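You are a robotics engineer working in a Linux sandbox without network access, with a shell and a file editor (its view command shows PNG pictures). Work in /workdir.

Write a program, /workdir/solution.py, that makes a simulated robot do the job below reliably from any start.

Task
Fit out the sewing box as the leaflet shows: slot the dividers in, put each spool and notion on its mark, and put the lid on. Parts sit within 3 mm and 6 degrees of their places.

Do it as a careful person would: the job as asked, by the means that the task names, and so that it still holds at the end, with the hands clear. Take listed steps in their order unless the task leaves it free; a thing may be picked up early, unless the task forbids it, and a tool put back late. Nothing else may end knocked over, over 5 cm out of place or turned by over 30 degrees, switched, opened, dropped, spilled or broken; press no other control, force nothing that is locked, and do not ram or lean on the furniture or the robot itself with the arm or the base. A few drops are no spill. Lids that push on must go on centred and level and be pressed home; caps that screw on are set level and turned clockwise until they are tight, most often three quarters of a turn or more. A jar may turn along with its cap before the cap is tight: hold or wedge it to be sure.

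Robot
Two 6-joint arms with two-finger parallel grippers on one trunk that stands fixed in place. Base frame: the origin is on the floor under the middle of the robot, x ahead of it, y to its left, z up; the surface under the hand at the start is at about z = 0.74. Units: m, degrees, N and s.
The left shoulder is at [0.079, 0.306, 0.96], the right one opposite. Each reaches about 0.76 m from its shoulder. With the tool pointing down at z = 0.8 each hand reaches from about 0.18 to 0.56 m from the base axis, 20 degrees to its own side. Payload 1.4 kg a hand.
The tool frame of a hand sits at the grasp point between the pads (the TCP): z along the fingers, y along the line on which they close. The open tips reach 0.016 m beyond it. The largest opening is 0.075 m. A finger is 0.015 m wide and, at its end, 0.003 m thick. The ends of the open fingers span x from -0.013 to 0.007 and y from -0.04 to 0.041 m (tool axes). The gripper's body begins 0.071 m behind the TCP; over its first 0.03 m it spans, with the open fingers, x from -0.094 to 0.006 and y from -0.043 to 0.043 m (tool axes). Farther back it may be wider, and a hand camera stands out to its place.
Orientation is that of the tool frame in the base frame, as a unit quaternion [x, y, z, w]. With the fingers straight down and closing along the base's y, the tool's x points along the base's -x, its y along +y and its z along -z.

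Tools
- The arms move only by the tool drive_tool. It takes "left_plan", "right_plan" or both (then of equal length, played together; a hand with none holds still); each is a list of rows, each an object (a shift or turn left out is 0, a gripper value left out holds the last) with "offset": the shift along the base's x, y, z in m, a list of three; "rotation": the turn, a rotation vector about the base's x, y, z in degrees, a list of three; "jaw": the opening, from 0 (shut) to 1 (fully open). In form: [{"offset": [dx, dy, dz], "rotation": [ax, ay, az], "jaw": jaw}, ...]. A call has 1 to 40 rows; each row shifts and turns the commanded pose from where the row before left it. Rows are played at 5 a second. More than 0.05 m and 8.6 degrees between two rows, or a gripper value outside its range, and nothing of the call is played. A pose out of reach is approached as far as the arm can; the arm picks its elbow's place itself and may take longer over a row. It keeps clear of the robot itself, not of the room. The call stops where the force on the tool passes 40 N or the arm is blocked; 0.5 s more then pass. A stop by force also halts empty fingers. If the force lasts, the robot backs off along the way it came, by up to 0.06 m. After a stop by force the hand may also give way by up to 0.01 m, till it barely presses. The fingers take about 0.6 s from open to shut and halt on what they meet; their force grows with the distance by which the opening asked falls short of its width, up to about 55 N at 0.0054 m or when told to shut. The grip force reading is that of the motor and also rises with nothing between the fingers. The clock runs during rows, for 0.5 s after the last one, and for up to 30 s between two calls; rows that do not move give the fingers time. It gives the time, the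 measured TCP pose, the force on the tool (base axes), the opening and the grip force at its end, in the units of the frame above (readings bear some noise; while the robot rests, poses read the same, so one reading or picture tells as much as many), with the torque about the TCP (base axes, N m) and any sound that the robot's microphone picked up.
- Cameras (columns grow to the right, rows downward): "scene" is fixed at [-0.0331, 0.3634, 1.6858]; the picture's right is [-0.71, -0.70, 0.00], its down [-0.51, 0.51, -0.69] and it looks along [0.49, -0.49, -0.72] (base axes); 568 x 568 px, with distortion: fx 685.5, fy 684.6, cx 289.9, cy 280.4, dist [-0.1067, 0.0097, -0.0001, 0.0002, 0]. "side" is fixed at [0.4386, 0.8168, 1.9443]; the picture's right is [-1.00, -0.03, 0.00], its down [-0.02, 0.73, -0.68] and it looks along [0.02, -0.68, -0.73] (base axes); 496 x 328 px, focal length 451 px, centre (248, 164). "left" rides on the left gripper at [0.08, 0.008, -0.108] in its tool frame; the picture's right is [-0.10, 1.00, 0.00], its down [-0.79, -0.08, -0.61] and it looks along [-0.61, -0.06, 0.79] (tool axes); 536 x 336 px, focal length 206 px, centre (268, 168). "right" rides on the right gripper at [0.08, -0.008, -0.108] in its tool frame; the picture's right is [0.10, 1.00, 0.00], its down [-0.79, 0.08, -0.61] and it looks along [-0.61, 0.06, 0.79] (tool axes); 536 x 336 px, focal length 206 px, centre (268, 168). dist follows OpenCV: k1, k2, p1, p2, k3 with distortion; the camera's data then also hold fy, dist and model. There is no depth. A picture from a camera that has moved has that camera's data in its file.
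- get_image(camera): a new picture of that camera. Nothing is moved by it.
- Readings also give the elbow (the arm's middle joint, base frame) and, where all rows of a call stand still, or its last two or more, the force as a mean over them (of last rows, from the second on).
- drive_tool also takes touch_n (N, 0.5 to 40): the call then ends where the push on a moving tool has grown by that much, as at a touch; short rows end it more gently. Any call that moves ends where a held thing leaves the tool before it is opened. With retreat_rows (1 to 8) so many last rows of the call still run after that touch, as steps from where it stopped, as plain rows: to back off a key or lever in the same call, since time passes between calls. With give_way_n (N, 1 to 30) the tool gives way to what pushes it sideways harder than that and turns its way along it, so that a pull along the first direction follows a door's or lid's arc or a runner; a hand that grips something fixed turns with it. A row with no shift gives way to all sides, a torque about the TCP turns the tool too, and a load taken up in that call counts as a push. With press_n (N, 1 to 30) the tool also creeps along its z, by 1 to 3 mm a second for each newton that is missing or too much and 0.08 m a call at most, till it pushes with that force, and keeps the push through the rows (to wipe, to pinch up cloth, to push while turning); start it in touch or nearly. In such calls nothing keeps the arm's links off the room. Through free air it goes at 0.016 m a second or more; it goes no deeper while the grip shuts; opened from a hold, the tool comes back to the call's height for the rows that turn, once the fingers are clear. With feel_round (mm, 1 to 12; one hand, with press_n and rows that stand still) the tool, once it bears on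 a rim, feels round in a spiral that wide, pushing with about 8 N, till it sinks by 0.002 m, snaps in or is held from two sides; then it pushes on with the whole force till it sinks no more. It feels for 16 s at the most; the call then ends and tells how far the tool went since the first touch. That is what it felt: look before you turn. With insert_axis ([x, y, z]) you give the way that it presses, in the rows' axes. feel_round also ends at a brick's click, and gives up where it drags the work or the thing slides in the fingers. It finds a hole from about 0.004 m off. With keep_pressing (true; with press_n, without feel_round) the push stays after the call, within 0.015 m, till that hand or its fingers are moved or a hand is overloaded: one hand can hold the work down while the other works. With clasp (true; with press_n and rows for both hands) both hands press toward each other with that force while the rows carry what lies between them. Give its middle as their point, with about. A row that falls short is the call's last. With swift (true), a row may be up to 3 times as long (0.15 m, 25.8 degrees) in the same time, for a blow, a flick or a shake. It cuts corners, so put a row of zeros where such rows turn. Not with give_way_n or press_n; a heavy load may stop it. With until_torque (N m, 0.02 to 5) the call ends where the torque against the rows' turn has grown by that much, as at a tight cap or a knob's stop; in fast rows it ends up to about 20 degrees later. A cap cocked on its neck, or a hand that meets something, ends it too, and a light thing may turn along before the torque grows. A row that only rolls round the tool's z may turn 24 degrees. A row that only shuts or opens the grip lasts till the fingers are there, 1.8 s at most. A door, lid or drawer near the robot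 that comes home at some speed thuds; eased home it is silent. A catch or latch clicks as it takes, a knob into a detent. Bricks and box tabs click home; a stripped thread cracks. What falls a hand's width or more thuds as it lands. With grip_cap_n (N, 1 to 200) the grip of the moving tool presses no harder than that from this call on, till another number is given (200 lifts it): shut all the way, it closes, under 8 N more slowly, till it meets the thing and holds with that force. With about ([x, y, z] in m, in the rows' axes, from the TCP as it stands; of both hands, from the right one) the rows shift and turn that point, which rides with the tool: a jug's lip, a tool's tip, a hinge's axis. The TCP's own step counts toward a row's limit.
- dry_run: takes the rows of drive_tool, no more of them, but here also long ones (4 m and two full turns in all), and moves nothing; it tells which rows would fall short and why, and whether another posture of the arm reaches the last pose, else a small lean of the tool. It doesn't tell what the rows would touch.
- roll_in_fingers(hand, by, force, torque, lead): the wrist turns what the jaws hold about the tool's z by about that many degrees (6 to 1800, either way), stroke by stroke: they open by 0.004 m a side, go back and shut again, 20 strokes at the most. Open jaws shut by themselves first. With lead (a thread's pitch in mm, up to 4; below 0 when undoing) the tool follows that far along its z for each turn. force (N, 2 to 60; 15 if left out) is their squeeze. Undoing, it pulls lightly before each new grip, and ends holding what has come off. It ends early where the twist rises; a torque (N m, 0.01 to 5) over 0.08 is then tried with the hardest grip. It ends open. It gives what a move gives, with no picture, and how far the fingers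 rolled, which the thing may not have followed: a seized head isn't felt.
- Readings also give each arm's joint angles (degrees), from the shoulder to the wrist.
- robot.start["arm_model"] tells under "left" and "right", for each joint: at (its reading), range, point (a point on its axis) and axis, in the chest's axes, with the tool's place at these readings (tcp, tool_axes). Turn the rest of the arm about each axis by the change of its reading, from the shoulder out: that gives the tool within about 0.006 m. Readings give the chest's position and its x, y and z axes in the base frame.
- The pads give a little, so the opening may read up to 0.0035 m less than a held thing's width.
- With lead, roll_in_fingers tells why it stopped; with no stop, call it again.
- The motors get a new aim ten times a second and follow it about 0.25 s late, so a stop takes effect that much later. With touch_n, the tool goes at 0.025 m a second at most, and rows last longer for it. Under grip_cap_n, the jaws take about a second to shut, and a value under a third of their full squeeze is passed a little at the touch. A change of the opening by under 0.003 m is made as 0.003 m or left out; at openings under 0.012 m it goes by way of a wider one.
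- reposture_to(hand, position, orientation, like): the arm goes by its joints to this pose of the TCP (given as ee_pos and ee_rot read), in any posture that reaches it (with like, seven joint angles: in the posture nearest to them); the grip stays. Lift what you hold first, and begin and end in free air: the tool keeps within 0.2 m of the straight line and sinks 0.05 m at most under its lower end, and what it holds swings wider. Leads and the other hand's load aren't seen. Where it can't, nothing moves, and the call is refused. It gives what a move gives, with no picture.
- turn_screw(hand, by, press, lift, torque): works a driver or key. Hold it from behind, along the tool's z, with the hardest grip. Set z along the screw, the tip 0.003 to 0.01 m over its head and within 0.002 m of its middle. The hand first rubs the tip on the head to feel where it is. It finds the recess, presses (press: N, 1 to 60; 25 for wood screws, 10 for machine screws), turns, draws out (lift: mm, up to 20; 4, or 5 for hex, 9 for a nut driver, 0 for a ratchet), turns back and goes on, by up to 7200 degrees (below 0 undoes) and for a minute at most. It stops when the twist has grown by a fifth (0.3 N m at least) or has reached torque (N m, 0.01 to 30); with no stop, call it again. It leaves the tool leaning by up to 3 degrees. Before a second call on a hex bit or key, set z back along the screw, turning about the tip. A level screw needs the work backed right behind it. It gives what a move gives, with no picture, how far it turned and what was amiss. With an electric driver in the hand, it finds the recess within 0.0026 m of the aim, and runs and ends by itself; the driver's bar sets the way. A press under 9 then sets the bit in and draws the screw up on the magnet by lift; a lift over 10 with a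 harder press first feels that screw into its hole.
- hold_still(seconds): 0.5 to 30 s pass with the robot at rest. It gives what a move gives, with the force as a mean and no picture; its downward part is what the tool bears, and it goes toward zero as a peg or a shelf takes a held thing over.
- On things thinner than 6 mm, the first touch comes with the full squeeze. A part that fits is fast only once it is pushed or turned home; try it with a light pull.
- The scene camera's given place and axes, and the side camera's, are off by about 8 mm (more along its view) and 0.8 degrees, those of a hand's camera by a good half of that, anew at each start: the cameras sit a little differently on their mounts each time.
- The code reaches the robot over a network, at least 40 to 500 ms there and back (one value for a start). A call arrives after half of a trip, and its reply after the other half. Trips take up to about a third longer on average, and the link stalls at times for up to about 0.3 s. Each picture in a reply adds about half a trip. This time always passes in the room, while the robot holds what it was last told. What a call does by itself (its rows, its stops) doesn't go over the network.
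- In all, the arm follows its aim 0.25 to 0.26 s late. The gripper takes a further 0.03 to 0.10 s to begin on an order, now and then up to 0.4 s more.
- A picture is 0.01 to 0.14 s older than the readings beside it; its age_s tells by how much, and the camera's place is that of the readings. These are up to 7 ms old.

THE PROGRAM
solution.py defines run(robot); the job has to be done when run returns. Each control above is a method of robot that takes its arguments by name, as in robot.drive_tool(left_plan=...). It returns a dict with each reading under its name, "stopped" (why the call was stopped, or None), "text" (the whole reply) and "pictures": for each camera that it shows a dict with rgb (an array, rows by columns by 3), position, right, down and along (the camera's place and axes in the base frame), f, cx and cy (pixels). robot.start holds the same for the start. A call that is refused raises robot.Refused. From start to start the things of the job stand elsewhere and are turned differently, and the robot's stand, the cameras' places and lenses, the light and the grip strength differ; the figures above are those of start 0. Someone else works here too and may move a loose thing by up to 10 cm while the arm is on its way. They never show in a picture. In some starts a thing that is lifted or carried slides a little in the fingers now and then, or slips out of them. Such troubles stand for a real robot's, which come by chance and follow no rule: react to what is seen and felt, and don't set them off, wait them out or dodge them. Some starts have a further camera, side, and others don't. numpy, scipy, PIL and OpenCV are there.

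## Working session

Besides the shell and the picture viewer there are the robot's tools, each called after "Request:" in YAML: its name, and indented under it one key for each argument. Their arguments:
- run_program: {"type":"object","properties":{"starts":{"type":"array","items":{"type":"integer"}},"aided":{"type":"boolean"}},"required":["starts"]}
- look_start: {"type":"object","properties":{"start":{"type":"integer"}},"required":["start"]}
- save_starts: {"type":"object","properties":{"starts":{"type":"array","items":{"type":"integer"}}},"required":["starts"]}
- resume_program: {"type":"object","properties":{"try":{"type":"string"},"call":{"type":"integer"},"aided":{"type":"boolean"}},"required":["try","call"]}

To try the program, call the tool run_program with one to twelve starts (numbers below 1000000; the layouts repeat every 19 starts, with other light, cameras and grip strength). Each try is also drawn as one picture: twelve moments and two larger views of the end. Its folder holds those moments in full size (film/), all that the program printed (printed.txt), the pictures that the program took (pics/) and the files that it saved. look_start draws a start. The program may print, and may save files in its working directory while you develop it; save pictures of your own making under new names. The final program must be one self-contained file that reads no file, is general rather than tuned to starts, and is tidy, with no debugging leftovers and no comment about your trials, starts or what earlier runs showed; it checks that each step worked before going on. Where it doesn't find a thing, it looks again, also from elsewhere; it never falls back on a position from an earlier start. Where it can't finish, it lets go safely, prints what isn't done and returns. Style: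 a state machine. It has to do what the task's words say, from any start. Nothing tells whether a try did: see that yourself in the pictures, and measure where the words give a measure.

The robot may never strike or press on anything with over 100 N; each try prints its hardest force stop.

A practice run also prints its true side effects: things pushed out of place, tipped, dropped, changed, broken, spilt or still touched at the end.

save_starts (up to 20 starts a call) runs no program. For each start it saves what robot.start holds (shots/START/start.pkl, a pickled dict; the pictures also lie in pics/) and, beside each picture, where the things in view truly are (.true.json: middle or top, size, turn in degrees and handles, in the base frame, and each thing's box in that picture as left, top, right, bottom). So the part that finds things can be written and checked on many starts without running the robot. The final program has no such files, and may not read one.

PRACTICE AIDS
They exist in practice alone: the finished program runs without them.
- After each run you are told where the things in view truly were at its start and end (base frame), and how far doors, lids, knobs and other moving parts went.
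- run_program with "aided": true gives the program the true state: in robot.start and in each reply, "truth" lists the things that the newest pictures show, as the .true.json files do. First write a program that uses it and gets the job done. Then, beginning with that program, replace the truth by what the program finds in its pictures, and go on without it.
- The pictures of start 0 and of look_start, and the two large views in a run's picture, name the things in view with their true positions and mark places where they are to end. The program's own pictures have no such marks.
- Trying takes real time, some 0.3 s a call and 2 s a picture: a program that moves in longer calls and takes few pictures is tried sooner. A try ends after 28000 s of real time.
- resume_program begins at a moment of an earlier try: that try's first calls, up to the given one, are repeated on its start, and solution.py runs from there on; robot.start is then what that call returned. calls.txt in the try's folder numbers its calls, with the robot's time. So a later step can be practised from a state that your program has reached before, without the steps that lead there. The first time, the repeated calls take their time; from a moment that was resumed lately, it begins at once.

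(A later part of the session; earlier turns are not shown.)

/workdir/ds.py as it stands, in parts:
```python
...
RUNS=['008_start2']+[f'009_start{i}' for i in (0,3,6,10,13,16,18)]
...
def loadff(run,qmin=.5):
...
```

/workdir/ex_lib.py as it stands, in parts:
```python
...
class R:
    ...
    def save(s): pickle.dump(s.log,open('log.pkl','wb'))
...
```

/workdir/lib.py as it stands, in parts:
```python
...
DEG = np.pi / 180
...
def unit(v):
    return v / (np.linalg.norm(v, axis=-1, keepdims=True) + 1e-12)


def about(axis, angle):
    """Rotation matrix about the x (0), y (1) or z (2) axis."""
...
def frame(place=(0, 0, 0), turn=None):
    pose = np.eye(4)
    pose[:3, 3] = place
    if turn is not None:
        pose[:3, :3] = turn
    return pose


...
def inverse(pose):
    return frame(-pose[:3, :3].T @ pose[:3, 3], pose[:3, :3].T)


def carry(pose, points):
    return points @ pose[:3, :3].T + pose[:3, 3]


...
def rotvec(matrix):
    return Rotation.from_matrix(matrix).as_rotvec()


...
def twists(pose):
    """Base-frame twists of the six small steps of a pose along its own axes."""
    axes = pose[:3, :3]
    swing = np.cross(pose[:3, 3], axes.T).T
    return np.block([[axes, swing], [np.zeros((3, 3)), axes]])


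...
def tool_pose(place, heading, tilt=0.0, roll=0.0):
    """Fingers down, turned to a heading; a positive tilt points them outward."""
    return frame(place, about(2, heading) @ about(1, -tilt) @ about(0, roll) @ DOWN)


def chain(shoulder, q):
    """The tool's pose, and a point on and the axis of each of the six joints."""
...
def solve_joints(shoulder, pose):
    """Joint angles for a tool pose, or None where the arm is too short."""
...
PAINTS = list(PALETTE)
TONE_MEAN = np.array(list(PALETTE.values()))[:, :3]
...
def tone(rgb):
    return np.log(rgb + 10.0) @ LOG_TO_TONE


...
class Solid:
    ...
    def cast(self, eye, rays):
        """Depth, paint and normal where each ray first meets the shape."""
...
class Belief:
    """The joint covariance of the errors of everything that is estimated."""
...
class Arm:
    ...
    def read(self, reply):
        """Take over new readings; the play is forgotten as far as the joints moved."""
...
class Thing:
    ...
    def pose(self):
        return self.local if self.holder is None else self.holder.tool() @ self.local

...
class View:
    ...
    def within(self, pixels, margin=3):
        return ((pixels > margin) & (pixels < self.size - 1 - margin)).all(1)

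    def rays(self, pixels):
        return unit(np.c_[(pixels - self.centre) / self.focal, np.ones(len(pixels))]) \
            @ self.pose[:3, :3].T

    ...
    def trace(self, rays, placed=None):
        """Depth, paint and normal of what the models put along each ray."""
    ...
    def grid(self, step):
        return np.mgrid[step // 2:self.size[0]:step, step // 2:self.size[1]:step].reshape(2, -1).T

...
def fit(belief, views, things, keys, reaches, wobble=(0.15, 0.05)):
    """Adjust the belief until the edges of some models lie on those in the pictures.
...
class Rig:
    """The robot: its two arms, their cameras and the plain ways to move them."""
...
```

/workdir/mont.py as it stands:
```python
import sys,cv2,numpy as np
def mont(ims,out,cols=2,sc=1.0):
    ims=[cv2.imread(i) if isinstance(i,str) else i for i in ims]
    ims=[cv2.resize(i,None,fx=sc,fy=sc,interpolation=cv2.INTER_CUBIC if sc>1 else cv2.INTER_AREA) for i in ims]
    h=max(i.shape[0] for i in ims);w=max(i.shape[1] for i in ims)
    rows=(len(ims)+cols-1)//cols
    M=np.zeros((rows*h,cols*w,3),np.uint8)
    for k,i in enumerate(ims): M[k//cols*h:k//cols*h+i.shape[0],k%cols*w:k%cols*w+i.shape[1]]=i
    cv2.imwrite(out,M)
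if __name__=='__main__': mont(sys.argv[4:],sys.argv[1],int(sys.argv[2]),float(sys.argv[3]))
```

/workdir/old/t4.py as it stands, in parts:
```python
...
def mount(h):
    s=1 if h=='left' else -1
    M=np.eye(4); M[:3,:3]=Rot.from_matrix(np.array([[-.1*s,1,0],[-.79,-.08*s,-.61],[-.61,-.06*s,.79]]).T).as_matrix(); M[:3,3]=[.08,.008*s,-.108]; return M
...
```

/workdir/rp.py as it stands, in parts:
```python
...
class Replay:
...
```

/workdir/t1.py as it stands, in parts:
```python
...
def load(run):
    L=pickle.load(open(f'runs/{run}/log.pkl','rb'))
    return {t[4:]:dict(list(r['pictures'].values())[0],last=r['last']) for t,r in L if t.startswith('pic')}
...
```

View /workdir/v/a.png

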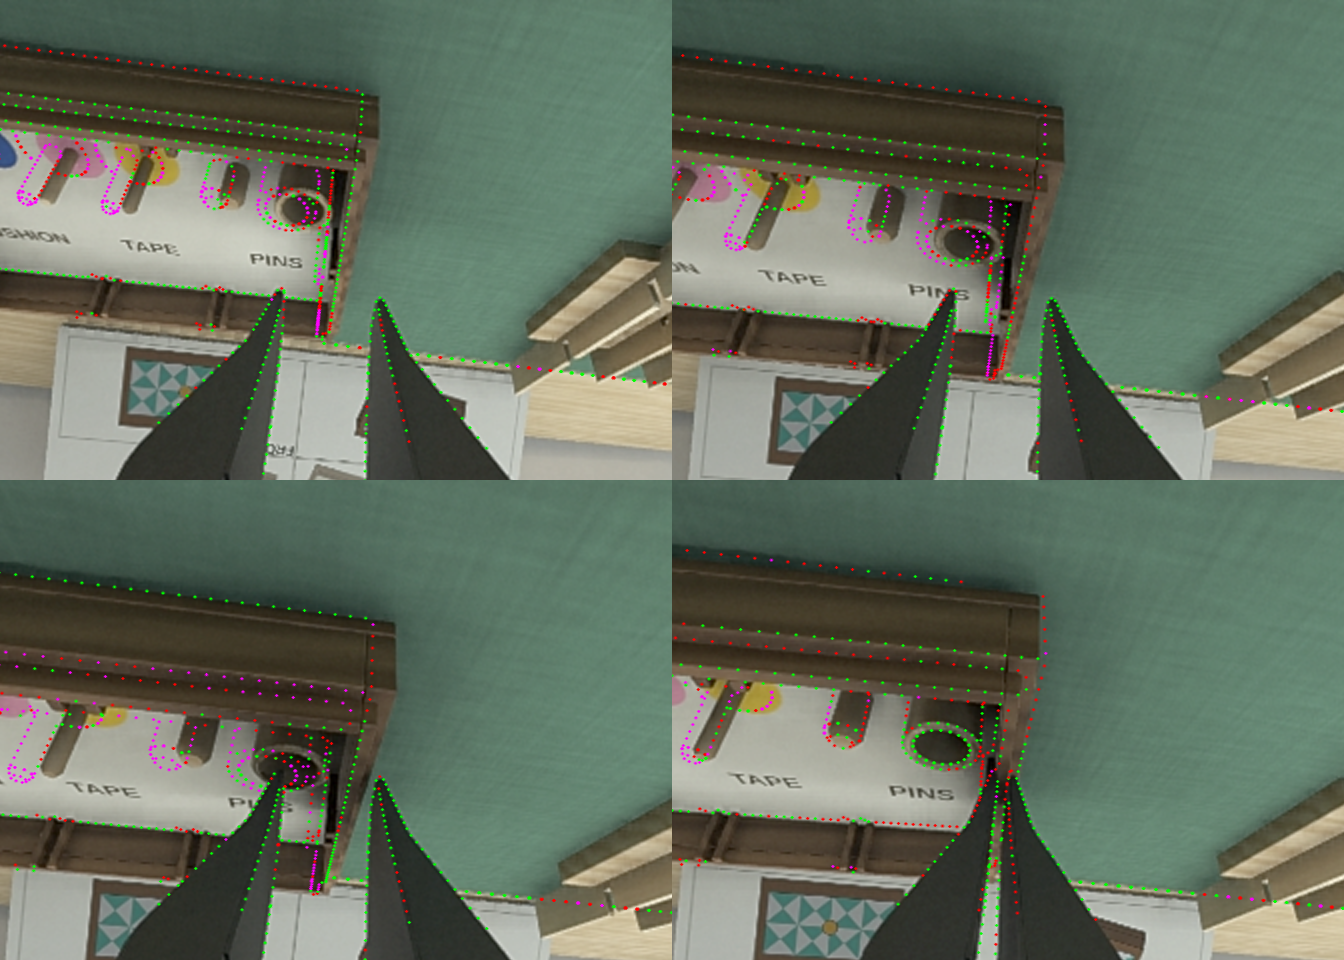

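```bash
cd /workdir && export OMP_NUM_THREADS=1 OPENBLAS_NUM_THREADS=1 && cat > f_ff.py <<'E'
from ds import *
import pickle,sys
def score(q): n=sum(c for c,_ in q.values()); return sum(c*x for c,x in q.values())/max(n,1)
for run in RUNS[int(sys.argv[1])::2]:
    d=loadff(run,-1); B=d['belief']; B.cov=np.eye(len(B.cov))*1e-12; Q=[]; I=[]
    for v in d['views']:
        best=None; w0=v.wobble.copy()
        for k,(dx,dy) in enumerate(((0,0),(1,0),(-1,0),(0,1),(0,-1),(2,0),(-2,0),(0,2),(0,-2))):
            v.wobble=w0+np.array([0,0,0,dy,dx,0])*1.8*DEG
            s=score(fit(B,[v],d['things'],d['things'],(6,4,3,2),(30,8)))
            if best is None or s>best[0]: best=(s,v.wobble.copy())
            if best[0]>.74: break
        v.wobble=best[1]; Q.append(best[0])
    print(run,np.array(Q),flush=True)
    pickle.dump(dict(w=[v.wobble for v in d['views']],arms=[(a.errors,a.mount) for a in d['rig'].arms],things=[(t.name,t.local) for t in d['things']],Q=Q),open(f'v/ff_{run}.pkl','wb'))
E
(python f_ff.py 0 & python f_ff.py 1; wait); cat > f_pal.py <<'E'
from ds import *
import pickle
rows=[]
for si,run in enumerate(RUNS):
    d=loadff(run,.6)
    for vi,v in enumerate(d['views']):
        px=v.grid(3); px=px[v.within(px,4)]; r=v.rays(px); dep,pa,no=v.trace(r); ok=np.ones(len(px),bool)
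        for o in ((1.6,0),(-1.6,0),(0,1.6),(0,-1.6)):
            d2,p2,n2=v.trace(v.rays(px+o)); ok&=(p2==pa)&((n2*no).sum(1)>.8)
        P=v.pose[:3,3]+r*dep[:,None]; ok&=(P[:,0]>190)&(P[:,0]<690)&(P[:,1]>-650)&(P[:,1]<380)|(pa==2)
        keep=ok&((pa>2)|(np.random.rand(len(pa))<.1))
        rows.append(np.c_[np.full(keep.sum(),si*100+vi),pa[keep],no[keep,2],tone(v.rgb[px[keep,1],px[keep,0]])])
np.save('v/pal.npy',np.vstack(rows))
E
python f_pal.py; cat > f_pal2.py <<'E'
from lib import *
np.set_printoptions(precision=2,suppress=True,linewidth=170)
D=np.load('v/pal.npy'); vid,pa,nz,T=D[:,0].astype(int),D[:,1].astype(int),D[:,2],D[:,3:]
M=TONE_MEAN.copy(); cast=np.zeros_like(T)
big=np.isin(pa,[0,1,4,6])&(nz>.9)
for it in range(4):
    for v in np.unique(vid):
        k=vid==v; c=(T-M[pa])[k&big]; c=c[np.hypot(c[:,1],c[:,2])<.35]; cast[k]=np.median(c,0) if len(c)>5 else 0
    cast-=np.median(cast,0)
    for p in range(len(M)):
        k=(pa==p)&((nz>.9)|(p not in(0,1,4,6)))
        if k.any(): M[p]=np.median((T-cast)[k],0)
print('cast sd',cast.std(0))
mad=lambda x:(np.percentile(x,90,axis=0)-np.percentile(x,10,axis=0))/2.56
for p,n in enumerate(PAINTS):
    s=n.ljust(8)
    for lo,hi in ((.8,1.1),(-.3,.5)):
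        k=(pa==p)&(nz>lo)&(nz<=hi); X=(T-cast)[k]
        s+=f'{k.sum():7d} {np.median(X,0)} {mad(X)}' if k.sum()>20 else ' '*46
    print(s)
E
python f_pal2.py
```

```text
009_start0 [0.7  0.76 0.81 0.81 0.82 0.82 0.75 0.8  0.66 0.84 0.76 0.76 0.73 0.71 0.75 0.81 0.64 0.73 0.8  0.83 0.72 0.76 0.73 0.75 0.79 0.79 0.83]
008_start2 [0.7  0.73 0.85 0.69 0.74 0.69 0.74 0.79 1.   0.76 0.73 0.64 0.87 0.75 0.58 0.68 0.64 0.66 0.72 0.4  0.71 0.72 0.7  0.74 0.82 0.83 0.78]
009_start6 [0.78 0.46 0.78 0.74 0.76 0.87 0.85 0.8  0.78 0.66 0.8  0.69 0.85 0.8  0.79 0.77 0.71 0.71 0.58 0.61 0.84 0.68 0.74 0.88 0.67 0.7  0.68]
009_start3 [0.75 0.73 0.77 0.77 0.86 0.85 0.79 0.75 0.68 0.75 0.72 0.74 0.85 0.73 0.74 0.75 0.81 0.69 0.64 0.78 0.77 0.76 0.73 0.84 0.75 0.89 0.9 ]
009_start13 [0.65 0.63 0.8  0.76 0.91 0.72 0.73 0.75 0.74 0.72 0.66 0.64 0.77 0.91 0.95 0.69 0.49 0.69 0.7  0.72 0.68 0.73 0.69 0.73 0.75 0.81 0.75]
009_start10 [0.75 0.69 0.8  0.7  0.71 0.7  0.81 0.71 0.71 0.68 0.76 0.64 0.72 0.66 0.72 0.78 0.78 0.68 0.65 0.68 0.64 0.6  0.56 0.61 0.71 0.72 0.64]
009_start18 [0.69 0.65 0.81 0.65 0.75 0.72 0.87 0.76 0.76 0.69 0.83 0.64 0.84 0.65 0.84 0.82 0.71 0.74 0.68 0.88 0.87 0.81 0.71 0.73 0.85 0.73 0.81]
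009_start16 [0.65 0.79 0.8  0.71 0.74 0.82 0.71 0.8  0.66 0.86 0.71 0.75 0.69 0.85 0.73 0.82 0.69 0.6  0.74 0.74 0.87 0.71 0.82 0.86 0.81 0.72 0.33]
cast sd [0.13 0.05 0.04]
table     75068 [ 4.95  0.09 -0.22] [0.13 0.02 0.03]                                              
board     56482 [ 4.46 -0.33 -0.16] [0.16 0.03 0.02]                                              
black       966 [ 4.35 -0.03 -0.01] [0.68 0.04 0.05]  43941 [ 3.96 -0.01 -0.04] [0.64 0.06 0.07]
walnut    13960 [ 4.33  0.2  -0.27] [0.2  0.04 0.06]  68565 [ 3.88  0.19 -0.32] [0.29 0.09 0.08]
liner     51160 [ 5.15 -0.01 -0.05] [0.16 0.01 0.01]                                              
beech     37070 [ 4.93  0.1  -0.23] [0.18 0.03 0.03]  30384 [ 4.35  0.08 -0.26] [0.26 0.06 0.06]
patch     30469 [ 4.81 -0.16 -0.02] [0.34 0.32 0.1 ]                                              
hole        834 [ 3.81  0.17 -0.35] [0.38 0.07 0.12]                                              
teal        561 [ 4.53 -0.6  -0.02] [0.15 0.04 0.02]   3733 [ 4.31 -0.46 -0.12] [0.25 0.1  0.05]
blue        736 [ 4.25 -0.34  0.54] [0.11 0.05 0.04]   2820 [ 4.03 -0.17  0.31] [0.18 0.11 0.11]
pink        736 [4.9  0.37 0.16] [0.11 0.03 0.02]   4381 [4.46 0.33 0.06] [0.24 0.07 0.06]
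yellow      715 [ 4.71  0.14 -0.94] [0.11 0.01 0.1 ]   1597 [ 4.27  0.2  -0.86] [0.17 0.03 0.15]
purple      913 [4.65 0.22 0.51] [0.17 0.04 0.07]   1628 [4.04 0.21 0.36] [0.29 0.1  0.15]
white                                                     447 [ 4.77  0.   -0.14] [0.18 0.05 0.05]
brass       512 [ 4.37  0.2  -0.92] [0.32 0.04 0.12]   1778 [ 3.74  0.   -1.09] [0.27 0.19 0.2 ]
red        3983 [4.29 1.14 0.08] [0.11 0.06 0.03]   2000 [ 3.82  1.18 -0.  ] [0.22 0.19 0.1 ]
green      2512 [ 4.51 -0.44 -0.46] [0.24 0.14 0.14]   2865 [ 3.94 -0.43 -0.55] [0.28 0.13 0.07]
steel       151 [ 4.8  -0.04 -0.  ] [0.27 0.04 0.04]    698 [ 4.5   0.02 -0.2 ] [0.25 0.14 0.05]
tape       1398 [ 4.6   0.13 -1.06] [0.13 0.02 0.11]    556 [ 4.23  0.13 -1.11] [0.17 0.04 0.13]
```

```bash
cd /workdir && export OMP_NUM_THREADS=1 OPENBLAS_NUM_THREADS=1 && cat > f_k1.py <<'E'
from bundle import *
import pickle
out=[]
for run in RUNS:
    d=loadff(run,.6); B=d['belief']; R=rp.Replay(run); prev={}; hist={a:[a.joints*0] for a in d['rig'].arms}
    # joint history
    b2=Belief(); r2=Rig(R,b2); H={a.name:[a.joints] for a in r2.arms}
    for name,k,r in R.all[1:]:
        if name!='get_image':
            for a in r2.arms:
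                a.read(r)
                if abs(a.joints-H[a.name][-1]).max()>1*DEG: H[a.name].append(a.joints)
    for a in d['rig'].arms:
        rows=[]
        for v in d['views']:
            if v.arm is not a: continue
            B.cov=np.eye(len(B.cov))*1e-12; fit2(B,[v],d['things'],d['things'],(2,2),(30,8)); q=v.postures[a][0]
            i=np.argmin([abs(h-q).max() for h in H[a.name]])
            rows.append(dict(q=q,dq=q-H[a.name][i-1],cam=v.pose.copy(),info=B.info[-6:,-6:].copy()))
        out.append(dict(run=run,side=a.side,errors=a.errors.copy(),mount=a.mount.copy(),mount0=[x for x in r2.arms if x.name==a.name][0].mount,rows=rows))
pickle.dump(out,open('v/kin.pkl','wb'))
E
python f_k1.py; cat > f_k2.py <<'E'
from lib import *
import pickle
from scipy.optimize import minimize
np.set_printoptions(precision=2,suppress=True,linewidth=170)
D=pickle.load(open('v/kin.pkl','rb')); sets=[]
def lev(sh,q):
    tool,p,ax=chain(sh,q); w=carry(tool,np.array([-40.,0,-130])); return np.cross(ax,p-w)[:,2]
for d in D:
    sh=np.array([60,300.*d['side'],960]); off=d['errors'][:6].copy(); M=d['mount']; F={}; Y=[]; N=[]; Js=[]
    dm=inverse(d['mount0'])@M; dm=np.r_[dm[:3,3],rotvec(dm[:3,:3])]
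    for r in d['rows']:
        q=r['q']; T,p,ax=chain(sh,q+off); C=T@M; E=inverse(C)@r['cam']; y=np.r_[E[:3,3],rotvec(E[:3,:3])]
        W=np.linalg.inv(twists(C)); J=W@np.c_[np.cross(p,ax),ax].T; Y.append(y+J@off+dm); N.append(np.linalg.inv(r['info'])); Js.append(J*DEG)
        L=lev(sh,q)/np.array([1,400,250,100,100,50]); Jd=J*DEG
        f={'off':Jd,'sag':(Jd*L)[:,1:4],'sag45':(Jd*L)[:,4:],'sgn':(Jd*np.tanh(L*10))[:,1:],'gain':Jd*q,'sin':np.c_[Jd*np.sin(q),Jd*np.cos(q)],'sin2':np.c_[Jd*np.sin(2*q),Jd*np.cos(2*q)],'sin4':np.c_[Jd*np.sin(4*q),Jd*np.cos(4*q)],
           'dir':Jd*np.tanh(r['dq']/DEG),'mountp':np.eye(6)[:,:3],'mountr':np.eye(6)[:,3:]*DEG,'basep':W[:,:3],'baser':W@twists(frame(sh))[:,3:5]*DEG,
           'len':W[:,:3]@unit(np.diff(p[1:5],axis=0)).T}
        s0=about(2,q[0]+off[0]); f['side']=W[:,:3]@s0[:,1:2]
        f['axis']=np.hstack([W@twists(frame(p[j],s0))[:,[3,5]]*DEG for j in (1,2,3)])
        for k,x in f.items(): F.setdefault(k,[]).append(x)
    sets.append((np.concatenate(Y),{k:np.vstack(x) for k,x in F.items()},block_diag(*N),block_diag(*Js)))
def nll(h,means={}):
    tot=0
    for y,F,N,J in sets:
        K=N*h['N']**2+J*np.tile([h['p0'],h['p1'],h['p1'],h['p3'],h['p4'],h['p4']],J.shape[1]//6)**2@J.T
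        for k in F:
            if k in h: K=K+h[k]**2*F[k]@F[k].T
        L=np.linalg.cholesky(K); z=np.linalg.solve(L,y); tot+=.5*z@z+np.log(np.diag(L)).sum()
    return tot
def opt(h):
    ks=list(h); r=minimize(lambda x:nll(dict(zip(ks,np.exp(x)))),np.log([h[k] for k in ks]),method='L-BFGS-B',options=dict(maxiter=30)); return r.fun,dict(zip(ks,np.exp(r.x)))
if __name__=='__main__':
    f0,h=opt(dict(N=3,p0=.2,p1=.2,p3=.2,p4=.2,off=3,sag=1,mountp=4,mountr=.5)); show=lambda h:' '.join(f'{k}={v:.2f}' for k,v in h.items())
    print(f0,show(h),flush=True)
    for it in range(4):
        sc={k:min(nll(dict(h,**{k:s})) for s in (.1,.3,1,3))-f0 for k in sets[0][1] if k not in h}; print({k:round(float(v)) for k,v in sc.items()})
        k=min(sc,key=sc.get); f0,h=opt(dict(h,**{k:.5})); print(k,f0,show(h),flush=True)
    pickle.dump(h,open('v/h.pkl','wb'))
E
time python f_k2.py
```

```text
-1373.742114231191 N=9.00 p0=0.37 p1=0.14 p3=0.31 p4=0.23 off=2.46 sag=0.79 mountp=4.86 mountr=0.27
{'sag45': 0, 'sgn': 0, 'gain': -65, 'sin': -66, 'sin2': -72, 'sin4': -20, 'dir': 4, 'basep': -276, 'baser': -41, 'len': -163, 'side': 0, 'axis': 0}
basep -2025.7979343819202 N=4.47 p0=0.12 p1=0.08 p3=0.14 p4=0.20 off=1.75 sag=0.46 mountp=4.73 mountr=0.28 basep=8.60
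{'sag45': 0, 'sgn': 0, 'gain': -19, 'sin': -18, 'sin2': -17, 'sin4': 1, 'dir': -16, 'baser': -101, 'len': -57, 'side': 0, 'axis': 0}
baser -2224.106832429926 N=4.71 p0=0.13 p1=0.02 p3=0.11 p4=0.05 off=1.73 sag=0.49 mountp=4.83 mountr=0.29 basep=8.88 baser=0.75
{'sag45': -4, 'sgn': -6, 'gain': -28, 'sin': -24, 'sin2': -22, 'sin4': 13, 'dir': 0, 'len': -71, 'side': 0, 'axis': 1}
len -2317.931183738939 N=4.19 p0=0.12 p1=0.03 p3=0.06 p4=0.06 off=1.83 sag=0.53 mountp=4.43 mountr=0.28 basep=7.71 baser=0.71 len=2.28
{'sag45': -8, 'sgn': -7, 'gain': 3, 'sin': -1, 'sin2': 0, 'sin4': 21, 'dir': 5, 'side': 0, 'axis': 1}
sag45 -2328.0599850525405 N=4.17 p0=0.12 p1=0.02 p3=0.05 p4=0.05 off=1.83 sag=0.55 mountp=4.25 mountr=0.27 basep=7.64 baser=0.71 len=2.31 sag45=2.30
real	0m4.056s
user	0m4.006s
sys	0m0.028s
```

```bash
cd /workdir && export OMP_NUM_THREADS=1 OPENBLAS_NUM_THREADS=1 && cat > f_k3.py <<'E'
from f_k2 import *
h=pickle.load(open('v/h.pkl','rb')); np.set_printoptions(precision=1,floatmode='fixed',sign=' '); A={}
for d,(y,F,N,J) in zip(D,sets):
    K=N*h['N']**2+J*np.tile([h['p0'],h['p1'],h['p1'],h['p3'],h['p4'],h['p4']],J.shape[1]//6)**2@J.T
    for k in F:
        if k in h: K=K+h[k]**2*F[k]@F[k].T
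    a=np.linalg.solve(K,y); r={k:h[k]**2*F[k].T@a for k in F if k in h}
    for k in r: A.setdefault(k,[]).append(r[k])
    print(d['run'][4:].ljust(7),d['side'],*[f'{k}{r[k]}' for k in ('off','sag','sag45','basep','baser','len')])
for k in A: print(k,np.mean(A[k],0),np.std(A[k],0))
E
python f_k3.py
```

```text
start2  1 off[-0.8  1.3  0.9  1.1 -2.3  1.0] sag[ 0.3 -0.1  0.4] sag45[ 1.7 -0.0] basep[ 7.7 -2.1  1.9] baser[-0.1 -1.5] len[-0.8  1.6 -0.9]
start2  -1 off[ 0.1 -0.3  0.6 -6.7 -0.3  1.4] sag[ 0.7 -0.8  0.1] sag45[-0.5 -0.0] basep[-23.5  -3.4   0.7] baser[-0.1 -0.5] len[-6.5 -4.1  0.5]
start0  1 off[ 0.2  0.4 -1.4 -0.8  0.0  0.3] sag[ 0.3  0.5  0.3] sag45[ 0.8 -0.0] basep[-9.0 -2.7 -7.3] baser[ 0.1 -1.2] len[-0.7 -2.2 -1.3]
start0  -1 off[-0.9  0.3 -0.0  4.4 -2.0  1.6] sag[ 0.3 -0.0  0.5] sag45[ 1.8  0.0] basep[17.2 -0.8 -4.0] baser[-0.3 -0.7] len[-0.6 -1.5  0.4]
start3  1 off[ 0.1  0.9  1.0 -1.2 -0.9 -8.2] sag[ 0.4  0.1  0.1] sag45[-1.2 -0.0] basep[-2.7  2.9  0.2] baser[-0.2 -1.2] len[ 0.9 -2.7 -1.8]
start3  -1 off[-0.0 -0.0  0.7 -0.3 -0.4 -0.1] sag[ 0.7 -0.4  0.4] sag45[ 1.4  0.1] basep[-1.9 -1.3 -4.5] baser[-0.1 -1.4] len[ 1.4 -0.1 -1.6]
start6  1 off[ 0.7  0.1 -0.9  4.6  0.5 -1.4] sag[ 0.4  0.2  0.5] sag45[ 4.2 -0.0] basep[ 9.6 -2.2 -6.6] baser[ 0.5 -1.0] len[ 1.4  0.3 -0.5]
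start6  -1 off[ 0.1  0.3  0.4 -6.1  1.6 -2.9] sag[ 0.5 -1.0  0.6] sag45[ 2.5 -0.0] basep[-26.9   4.4  -0.4] baser[-0.1 -1.2] len[-5.0 -3.7 -2.2]
start10 1 off[ 0.2  0.3  0.3  0.4  0.6  2.6] sag[ 0.5 -0.2  0.4] sag45[ 1.9  0.0] basep[ 3.9 -1.2 -1.5] baser[-0.2 -0.8] len[-0.9 -0.1  0.2]
start10 -1 off[-0.7 -0.4  0.1 -2.4 -2.3  1.0] sag[ 0.7 -0.3  0.2] sag45[ 1.5 -0.1] basep[-10.2  -2.1   1.3] baser[-0.1 -0.3] len[-2.5 -0.1 -0.5]
start13 1 off[-0.5 -0.4  0.7 -0.2 -1.1  1.7] sag[ 0.6  0.3  0.5] sag45[ 0.9 -0.0] basep[ 5.5 -2.7  4.1] baser[-0.1 -0.6] len[-0.2 -1.3 -2.0]
start13 -1 off[-0.9  0.4 -0.2  2.3 -2.5 -0.4] sag[ 0.4 -0.1  0.4] sag45[ 1.8  0.0] basep[ 6.9 -1.2 -2.4] baser[-0.1 -0.8] len[ 0.1  0.5 -1.1]
start16 1 off[ 0.2 -0.4  1.0 -2.4  1.7  0.6] sag[ 0.7 -0.2  0.0] sag45[ 0.6 -0.0] basep[-2.3  0.6  1.0] baser[ 0.2 -0.3] len[-2.4 -1.4 -2.0]
start16 -1 off[-0.3 -0.3 -0.3  3.0 -0.0 -0.8] sag[ 0.6  0.4  0.2] sag45[ 1.8  0.0] basep[13.4  2.4 -0.7] baser[ 0.1 -0.2] len[-1.8 -0.7 -0.2]
start18 1 off[-0.1 -0.4  0.8 -2.9 -0.6 -1.5] sag[ 0.8 -0.4  0.3] sag45[ 1.9 -0.0] basep[-11.6  -0.2  -4.8] baser[-0.0 -1.5] len[-1.3 -1.4  0.2]
start18 -1 off[ 0.4 -0.4  0.5  0.7  1.6  1.1] sag[ 0.6 -0.1  0.1] sag45[ 2.9  0.0] basep[ 0.7  0.1 -1.3] baser[ 0.1 -0.4] len[ 0.3  1.1  0.2]
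off [-0.1  0.1  0.3 -0.4 -0.4 -0.2] [ 0.5  0.5  0.7  3.2  1.4  2.5]
sag [ 0.5 -0.1  0.3] [ 0.2  0.4  0.2]
sag45 [ 1.5 -0.0] [ 1.2  0.0]
mountp [ 0.2  0.5 -2.0] [ 3.4  2.3  5.2]
mountr [ 0.0 -0.1 -0.1] [ 0.2  0.2  0.2]
basep [-1.5 -0.6 -1.5] [ 12.0   2.1   3.1]
baser [-0.0 -0.9] [ 0.2  0.4]
len [-1.2 -1.0 -0.8] [ 2.1  1.6  0.9]
```

```bash
cd /workdir && export OMP_NUM_THREADS=1 OPENBLAS_NUM_THREADS=1 && python - <<'E'
s=open('f_k2.py').read()
s=s.replace("        for k,x in f.items()","        f['offw']=Jd[:,3:]; f['off']=Jd[:,:3]; f['sag']=(Jd*L)[:,1:5]; del f['sag45']\n        f['tcprot']=W@np.c_[np.cross(T[:3,3],ax),ax].T[:,3:]*DEG; f['tcprotb']=W@twists(frame(T[:3,3]))[:,3:]*DEG; f['tcproth']=W@twists(frame(T[:3,3],s0))[:,3:]*DEG; f['radial']=W[:,:3]@s0[:,:1]; f['tcprott']=W@twists(T)[:,3:]*DEG\n        for k,x in f.items()")
s=s.replace("off=3,sag=1,","off=.7,offw=3,sag=1,").replace("(.1,.3,1,3))","(.1,.3,1,3,10))").replace("range(4)","range(5)")
open('f_k2.py','w').write(s)
s=open('f_k3.py').read().replace("for k in ('off','sag','sag45','basep','baser','len')","for k in r if not k.startswith('mount')"); open('f_k3.py','w').write(s)
E
python f_k2.py; python f_k3.py
```

```text
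-1375.174406576714 N=8.97 p0=0.37 p1=0.14 p3=0.30 p4=0.23 off=2.10 offw=2.73 sag=0.77 mountp=4.91 mountr=0.28
{'sgn': 0, 'gain': -58, 'sin': -63, 'sin2': -71, 'sin4': -20, 'dir': 4, 'basep': -343, 'baser': -41, 'len': -175, 'side': 0, 'axis': 0, 'tcprot': -112, 'tcprotb': -34, 'tcproth': -99, 'radial': -211, 'tcprott': 0}
basep -2060.8318855581074 N=4.38 p0=0.12 p1=0.09 p3=0.15 p4=0.20 off=0.48 offw=2.42 sag=0.34 mountp=4.72 mountr=0.29 basep=8.38
{'sgn': 0, 'gain': -17, 'sin': -22, 'sin2': -22, 'sin4': -2, 'dir': -18, 'baser': -100, 'len': -62, 'side': 0, 'axis': 0, 'tcprot': -13, 'tcprotb': -67, 'tcproth': -12, 'radial': -36, 'tcprott': 0}
baser -2263.65036226833 N=4.64 p0=0.13 p1=0.02 p3=0.12 p4=0.05 off=0.43 offw=2.41 sag=0.46 mountp=4.81 mountr=0.29 basep=8.64 baser=0.73
{'sgn': -4, 'gain': -18, 'sin': -22, 'sin2': -22, 'sin4': 13, 'dir': -2, 'len': -73, 'side': 0, 'axis': 1, 'tcprot': -11, 'tcprotb': -6, 'tcproth': -9, 'radial': -35, 'tcprott': 0}
len -2360.69217653241 N=4.18 p0=0.12 p1=0.03 p3=0.06 p4=0.06 off=0.44 offw=2.50 sag=0.49 mountp=4.44 mountr=0.28 basep=7.63 baser=0.69 len=2.23
{'sgn': -5, 'gain': 3, 'sin': 0, 'sin2': 2, 'sin4': 23, 'dir': 6, 'side': 0, 'axis': 1, 'tcprot': -1, 'tcprotb': -2, 'tcproth': 0, 'radial': -3, 'tcprott': 0}
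sgn -2368.1076584382595 N=4.17 p0=0.12 p1=0.02 p3=0.06 p4=0.05 off=0.44 offw=2.50 sag=0.47 mountp=4.32 mountr=0.28 basep=7.59 baser=0.69 len=2.26 sgn=0.19
{'gain': 4, 'sin': 0, 'sin2': 3, 'sin4': 27, 'dir': 12, 'side': 0, 'axis': 1, 'tcprot': 0, 'tcprotb': -1, 'tcproth': 0, 'radial': -2, 'tcprott': 0}
start2  1 off[-0.4  0.7  1.8] sag[-0.4  0.4  1.0  0.6] basep[ 5.4  2.9 -0.1] baser[ 1.7 -1.1] len[ 3.9  6.0 -4.9]
start2  -1 off[ 0.1 -3.8 -1.6] sag[ 2.3 -3.2  0.3  0.7] basep[-24.1  -1.3 -39.3] baser[-0.2 -0.4] len[-1.4 -3.2 -1.4]
start0  1 off[ 0.2  0.2 -2.0] sag[ 0.4  0.4  0.3  0.1] basep[ -8.9  -2.6 -11.5] baser[ 0.0 -1.2] len[-0.3 -2.0 -1.3]
start0  -1 off[-0.2  2.4  2.5] sag[ 0.1  0.4 -0.3  1.0] basep[ 15.1   0.8  22.8] baser[-0.2 -1.1] len[-4.8  2.6 -2.0]
start3  1 off[ 3.2  1.5 -1.6] sag[-0.3  0.8 -0.9 -0.4] basep[-12.9 -11.2   0.0] baser[ 0.4 -1.8] len[-5.9 -5.5  3.1]
start3  -1 off[ 0.1 -0.2  0.6] sag[ 0.7 -0.4  0.4  0.6] basep[-1.9 -1.0 -5.4] baser[-0.0 -1.4] len[ 1.7  0.1 -1.1]
start6  1 off[ 0.6  1.8  1.7] sag[ 0.1  1.0  0.4  0.4] basep[11.2 -4.8 18.2] baser[-0.2 -1.5] len[-3.9  0.9 -1.2]
start6  -1 off[-0.5 -2.8 -3.5] sag[ 1.9 -1.1 -0.0  1.5] basep[-27.1   4.0 -45.4] baser[-0.7 -1.4] len[ 2.8 -3.0 -3.1]
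start10 1 off[-0.3  1.0  1.2] sag[ 0.5 -1.0  0.1  0.3] basep[ 5.1 -0.8 -1.0] baser[-0.6 -0.9] len[-1.8 -0.9 -1.2]
start10 -1 off[ 0.4 -2.6  2.8] sag[ 1.9 -3.9  0.6  2.6] basep[-10.8  -2.4 -13.4] baser[ 0.6 -0.3] len[-2.5  7.3 -8.0]
start13 1 off[-0.3 -1.3  0.2] sag[ 0.4  0.7  0.7  0.0] basep[ 6.3 -0.7  2.3] baser[ 0.8 -0.1] len[ 2.4 -2.8 -0.3]
start13 -1 off[-0.0  2.4  0.8] sag[-0.4  0.3  0.3  1.6] basep[  5.3   2.9  12.3] baser[-0.1 -1.0] len[-2.5  2.9 -2.4]
start16 1 off[-0.2  1.2 -1.7] sag[ 1.0 -0.7 -0.9  0.4] basep[-2.7 -1.5 -3.9] baser[-1.2 -0.7] len[-5.2 -5.9 -0.5]
start16 -1 off[-0.2  1.7  1.0] sag[-0.3  0.8  0.5  0.4] basep[ 13.3   1.8  17.3] baser[ 0.1 -0.3] len[-2.5 -1.1 -0.6]
start18 1 off[ 0.3 -2.1  0.2] sag[ 1.3 -1.7 -0.1  0.9] basep[-11.0  -1.8 -23.1] baser[ 0.4 -1.1] len[ 2.1 -1.6 -2.3]
start18 -1 off[-0.0 -1.4 -0.0] sag[ 0.6  1.0  0.8 -0.2] basep[-0.2 -3.5 -2.6] baser[-0.2 -0.1] len[ 4.3  0.4 -3.5]
off [ 0.2 -0.1  0.2] [ 0.8  1.9  1.7]
sag [ 0.6 -0.4  0.2  0.7] [ 0.8  1.4  0.5  0.7]
mountp [-0.7  0.9 -1.9] [ 6.3  3.7  5.0]
mountr [ 0.1  0.0  0.1] [ 0.4  1.1  1.8]
basep [-2.4 -1.2 -4.6] [ 12.2   3.5  18.5]
baser [ 0.0 -0.9] [ 0.6  0.5]
len [-0.9 -0.4 -1.9] [ 3.2  3.6  2.3]Traceback (most recent call last):
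  File "/workdir/f_k2.py", line 39, in <module>
    k=min(sc,key=sc.get); f0,h=opt(dict(h,**{k:.5})); print(k,f0,show(h),flush=True)
                               ~~~^^^^^^^^^^^^^^^^^^
  File "/workdir/f_k2.py", line 33, in opt
    ks=list(h); r=minimize(lambda x:nll(dict(zip(ks,np.exp(x)))),np.log([h[k] for k in ks]),method='L-BFGS-B',options=dict(maxiter=30)); return r.fun,dict(zip(ks,np.exp(r.x)))
                  ~~~~~~~~^^^^^^^^^^^^^^^^^^^^^^^^^^^^^^^^^^^^^^^^^^^^^^^^^^^^^^^^^^^^^^^^^^^^^^^^^^^^^^^^^^^^^^^^^^^^^^^^^^^^^^^^^^^^^
    res = _minimize_lbfgsb(fun, x0, args, jac, bounds,
                           callback=callback, **options)
    f, g = func_and_grad(x)
           ~~~~~~~~~~~~~^^^
    self._update_fun()
    ~~~~~~~~~~~~~~~~^^
    fx = self._wrapped_fun(self.x)
    fx = self.f(np.copy(x), *self.args)
  File "/workdir/f_k2.py", line 33, in <lambda>
    ks=list(h); r=minimize(lambda x:nll(dict(zip(ks,np.exp(x)))),np.log([h[k] for k in ks]),method='L-BFGS-B',options=dict(maxiter=30)); return r.fun,dict(zip(ks,np.exp(r.x)))
                                    ~~~^^^^^^^^^^^^^^^^^^^^^^^^^
  File "/workdir/f_k2.py", line 30, in nll
    L=np.linalg.cholesky(K); z=np.linalg.solve(L,y); tot+=.5*z@z+np.log(np.diag(L)).sum()
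    r = gufunc(a, signature=signature)
    raise LinAlgError("Matrix is not positive definite")
numpy.linalg.LinAlgError: Matrix is not positive definite
```

```bash
cd /workdir && export OMP_NUM_THREADS=1 OPENBLAS_NUM_THREADS=1 && cat > f_k4.py <<'E'
from lib import *
import pickle
from scipy.optimize import minimize
np.set_printoptions(precision=2,suppress=True,linewidth=170)
D=pickle.load(open('v/kin.pkl','rb')); sets=[]
def lev(sh,q):
    tool,p,ax=chain(sh,q); w=carry(tool,np.array([-40.,0,-130])); return np.cross(ax,p-w)[:,2]
for d in D:
    sh=np.array([60,300.*d['side'],960]); off=d['errors'][:6].copy(); M=d['mount']; X=[]; Y=[]; N=[]; Js=[]
    dm=inverse(d['mount0'])@M; dm=np.r_[dm[:3,3],rotvec(dm[:3,:3])]
    for r in d['rows']:
        q=r['q']; T,p,ax=chain(sh,q+off); C=T@M; E=inverse(C)@r['cam']; y=np.r_[E[:3,3],rotvec(E[:3,:3])]
        W=np.linalg.inv(twists(C)); J=W@np.c_[np.cross(p,ax),ax].T; Y.append(y+J@off+dm); N.append(np.linalg.inv(r['info'])); Js.append(J*DEG)
        L=lev(sh,q)/np.array([1,400,250,100,100,50]); Jd=J*DEG
        X.append(np.c_[Jd,(Jd*L)[:,1:5],W[:,:3],W@twists(frame(sh))[:,3:5]*DEG,W[:,:3]@unit(np.diff(p[1:5],axis=0)).T,np.eye(6)*np.repeat([1,DEG],3)])
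    sets.append((np.concatenate(Y),np.vstack(X),block_diag(*N),block_diag(*Js),sh,d['side']))
names=['o0','o12','o12','o3','o4','o5','s','s','s','s4','bx','bx','bz','r0','r1','l','l','l','mp','mp','mz','mr','mr','mr']
def prior(h,sh,side):
    T,p,ax=chain(sh,solve_joints(sh,tool_pose((h['X']*100,side*h['Y']*100,h['Z']*100),0))); A=np.eye(24); A[10:13,:6]=-np.cross(ax,T[:3,3]-p).T*DEG*h['c']
    A=A*[h[n] for n in names]; return A@A.T
MI=[7,6,8,9,10,12,14,15,16,17]
def nll(h,full=False):
    tot=0; H=np.eye(len(MI))/1.5**2; b=np.zeros(len(MI)); keep=[]
    for y,X,N,J,sh,side in sets:
        P=prior(h,sh,side); K=N*h['N']**2+J*np.tile([h['p0'],h['p1'],h['p1'],h['p3'],h['p4'],h['p4']],J.shape[1]//6)**2@J.T+X@P@X.T
        L=np.linalg.cholesky(K); z=np.linalg.solve(L,np.c_[y,X[:,MI]]); tot+=.5*z[:,0]@z[:,0]+np.log(np.diag(L)).sum(); H+=z[:,1:].T@z[:,1:]; b+=z[:,1:].T@z[:,0]; keep.append((P,K))
    m=np.linalg.solve(H,b); tot-=.5*m@b
    if full:
        mean=np.zeros(24); mean[MI]=m; print('mean',mean)
        for (y,X,*_),(P,K) in zip(sets,keep): print((mean+P@X.T@np.linalg.solve(K,y-X@mean))[:18].round(1))
    return tot
h=dict(N=4,p0=.1,p1=.05,p3=.06,p4=.06,o0=.5,o12=.5,o3=3,o4=1.5,o5=2.5,s=.3,s4=.5,bx=2,bz=2,r0=.3,r1=.4,l=1.5,mp=3,mz=5,mr=.27,X=4,Y=3,Z=8.5,c=1)
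ks=list(h); x0=np.log([h[k] for k in ks]); r=minimize(lambda x:nll(dict(zip(ks,np.exp(x)))),x0,method='L-BFGS-B',bounds=[(v-.25,v+.2) if k in 'XYZc' else (v-3,v+1.5) for k,v in zip(ks,x0)],options=dict(maxiter=60)); h=dict(zip(ks,np.exp(r.x)))
print(r.fun,' '.join(f'{k}={v:.2f}' for k,v in h.items())); nll(h,True)
E
time python f_k4.py
```

```text
Traceback (most recent call last):
  File "/workdir/f_k4.py", line 33, in <module>
    ks=list(h); x0=np.log([h[k] for k in ks]); r=minimize(lambda x:nll(dict(zip(ks,np.exp(x)))),x0,method='L-BFGS-B',bounds=[(v-.25,v+.2) if k in 'XYZc' else (v-3,v+1.5) for k,v in zip(ks,x0)],options=dict(maxiter=60)); h=dict(zip(ks,np.exp(r.x)))
                                                 ~~~~~~~~^^^^^^^^^^^^^^^^^^^^^^^^^^^^^^^^^^^^^^^^^^^^^^^^^^^^^^^^^^^^^^^^^^^^^^^^^^^^^^^^^^^^^^^^^^^^^^^^^^^^^^^^^^^^^^^^^^^^^^^^^^^^^^^^^^^^^^^^^^^^^^^^^^^^^^^^^^^^^^^^^
  File "/workdir/f_k4.py", line 33, in <lambda>
    ks=list(h); x0=np.log([h[k] for k in ks]); r=minimize(lambda x:nll(dict(zip(ks,np.exp(x)))),x0,method='L-BFGS-B',bounds=[(v-.25,v+.2) if k in 'XYZc' else (v-3,v+1.5) for k,v in zip(ks,x0)],options=dict(maxiter=60)); h=dict(zip(ks,np.exp(r.x)))
                                                                   ~~~^^^^^^^^^^^^^^^^^^^^^^^^^
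  File "/workdir/f_k4.py", line 25, in nll
    P=prior(h,sh,side); K=N*h['N']**2+J*np.tile([h['p0'],h['p1'],h['p1'],h['p3'],h['p4'],h['p4']],J.shape[1]//6)**2@J.T+X@P@X.T
  File "/workdir/f_k4.py", line 19, in prior
    T,p,ax=chain(sh,solve_joints(sh,tool_pose((h['X']*100,side*h['Y']*100,h['Z']*100),0))); A=np.eye(24); A[10:13,:6]=-np.cross(ax,T[:3,3]-p).T*DEG*h['c']
           ~~~~~^^^^^^^^^^^^^^^^^^^^^^^^^^^^^^^^^^^^^^^^^^^^^^^^^^^^^^^^^^^^^^^^^^^^^^^^^^
  File "/workdir/lib.py", line 121, in chain
    swing = about(2, q[0])
                     ~^^^
TypeError: 'NoneType' object is not subscriptable

real	0m2.670s
user	0m2.612s
sys	0m0.056s
```

```bash
cd /workdir && export OMP_NUM_THREADS=1 OPENBLAS_NUM_THREADS=1 && sed -i "s/(v-.25,v+.2) if k in 'XYZc'/(v-.1,v+.1) if k=='Z' else (v-.45,v+.15) if k in 'XYc'/" f_k4.py && time python f_k4.py
```

```text
-2530.0408635763274 N=4.18 p0=0.12 p1=0.03 p3=0.07 p4=0.05 o0=0.48 o12=0.18 o3=3.28 o4=1.43 o5=2.55 s=0.01 s4=0.08 bx=1.16 bz=2.23 r0=0.14 r1=0.32 l=1.73 mp=3.04 mz=6.06 mr=0.28 X=4.51 Y=2.88 Z=9.39 c=0.89
mean [ 0.    0.    0.    0.    0.    0.    0.59 -0.08  0.35  2.08 -1.04  0.   -1.82  0.   -0.89 -1.37 -0.85 -0.87  0.    0.    0.    0.    0.    0.  ]
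[-0.6  0.2  0.2  2.3 -2.3  1.2  0.6 -0.1  0.3  2.1  8.  -3.5 -2.7  0.  -1.1 -0.9  1.2 -0.2]
[  0.1   0.1  -0.   -6.9  -0.3   1.4   0.6  -0.1   0.3   2.1 -25.5  -3.7   4.1  -0.1  -0.7  -6.4  -2.9  -0.2]
[ 0.2 -0.  -0.  -1.5 -0.   0.3  0.6 -0.1  0.4  2.1 -7.5 -2.7 -3.2  0.  -1.1 -1.6 -2.  -1.5]
[-0.9 -0.1  0.   4.6 -1.9  1.7  0.6 -0.1  0.3  2.1 16.7 -0.8 -5.8 -0.3 -0.8 -0.9 -0.7 -0.6]
[ 0.1  0.1  0.1  0.2 -1.  -8.3  0.6 -0.1  0.3  2.1 -1.1  1.9 -1.4  0.  -1.  -1.6 -3.8 -1.2]
[-0.   0.   0.2 -0.1 -0.4 -0.1  0.6 -0.1  0.4  2.1 -1.7 -1.2 -3.6 -0.1 -1.4  1.2 -0.4 -1.5]
[ 0.6  0.  -0.1  4.2  0.4 -1.5  0.6 -0.1  0.4  2.1 12.7 -2.7 -5.6  0.3 -1.1 -0.1 -0.6 -1.1]
[  0.1   0.1   0.   -6.5   1.6  -2.9   0.6  -0.1   0.3   2.1 -26.5   4.6   2.9  -0.1  -1.2  -5.5  -3.1  -1.6]
[ 0.2  0.   0.1  0.8  0.7  2.6  0.6 -0.1  0.3  2.1  3.3 -1.3 -2.4 -0.1 -0.8 -0.8  0.5 -0.4]
[ -0.7  -0.   -0.1  -2.7  -2.3   1.    0.6  -0.1   0.3   2.1 -11.   -2.2   2.5  -0.1  -0.4  -2.4   0.1  -0.9]
[-0.3 -0.   0.1  0.7 -1.1  1.9  0.6 -0.1  0.4  2.1  2.8 -2.5 -2.  -0.  -0.7 -0.2 -1.  -2.5]
[-0.9  0.1 -0.1  2.4 -2.5 -0.3  0.6 -0.1  0.3  2.1  7.5 -1.1 -3.  -0.1 -0.8 -0.2  0.7 -0.9]
[ 0.3  0.1  0.  -1.7  1.7  0.8  0.6 -0.1  0.3  2.1 -5.4  1.3  0.1  0.  -0.5 -2.  -0.2 -1.5]
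[-0.3 -0.1 -0.   3.2 -0.  -0.8  0.6 -0.1  0.3  2.1 12.6  2.3 -3.4  0.1 -0.4 -1.4 -0.9 -1.3]
[ -0.1  -0.    0.2  -2.9  -0.6  -1.5   0.6  -0.1   0.3   2.1 -12.1  -0.1  -3.2  -0.   -1.5  -1.3  -1.7  -0.4]
[ 0.4 -0.2  0.1  0.8  1.6  1.2  0.6 -0.1  0.3  2.1  0.5  0.2 -1.3  0.1 -0.6  0.1  0.2  0.6]
real	0m8.246s
user	0m8.201s
sys	0m0.044s
```

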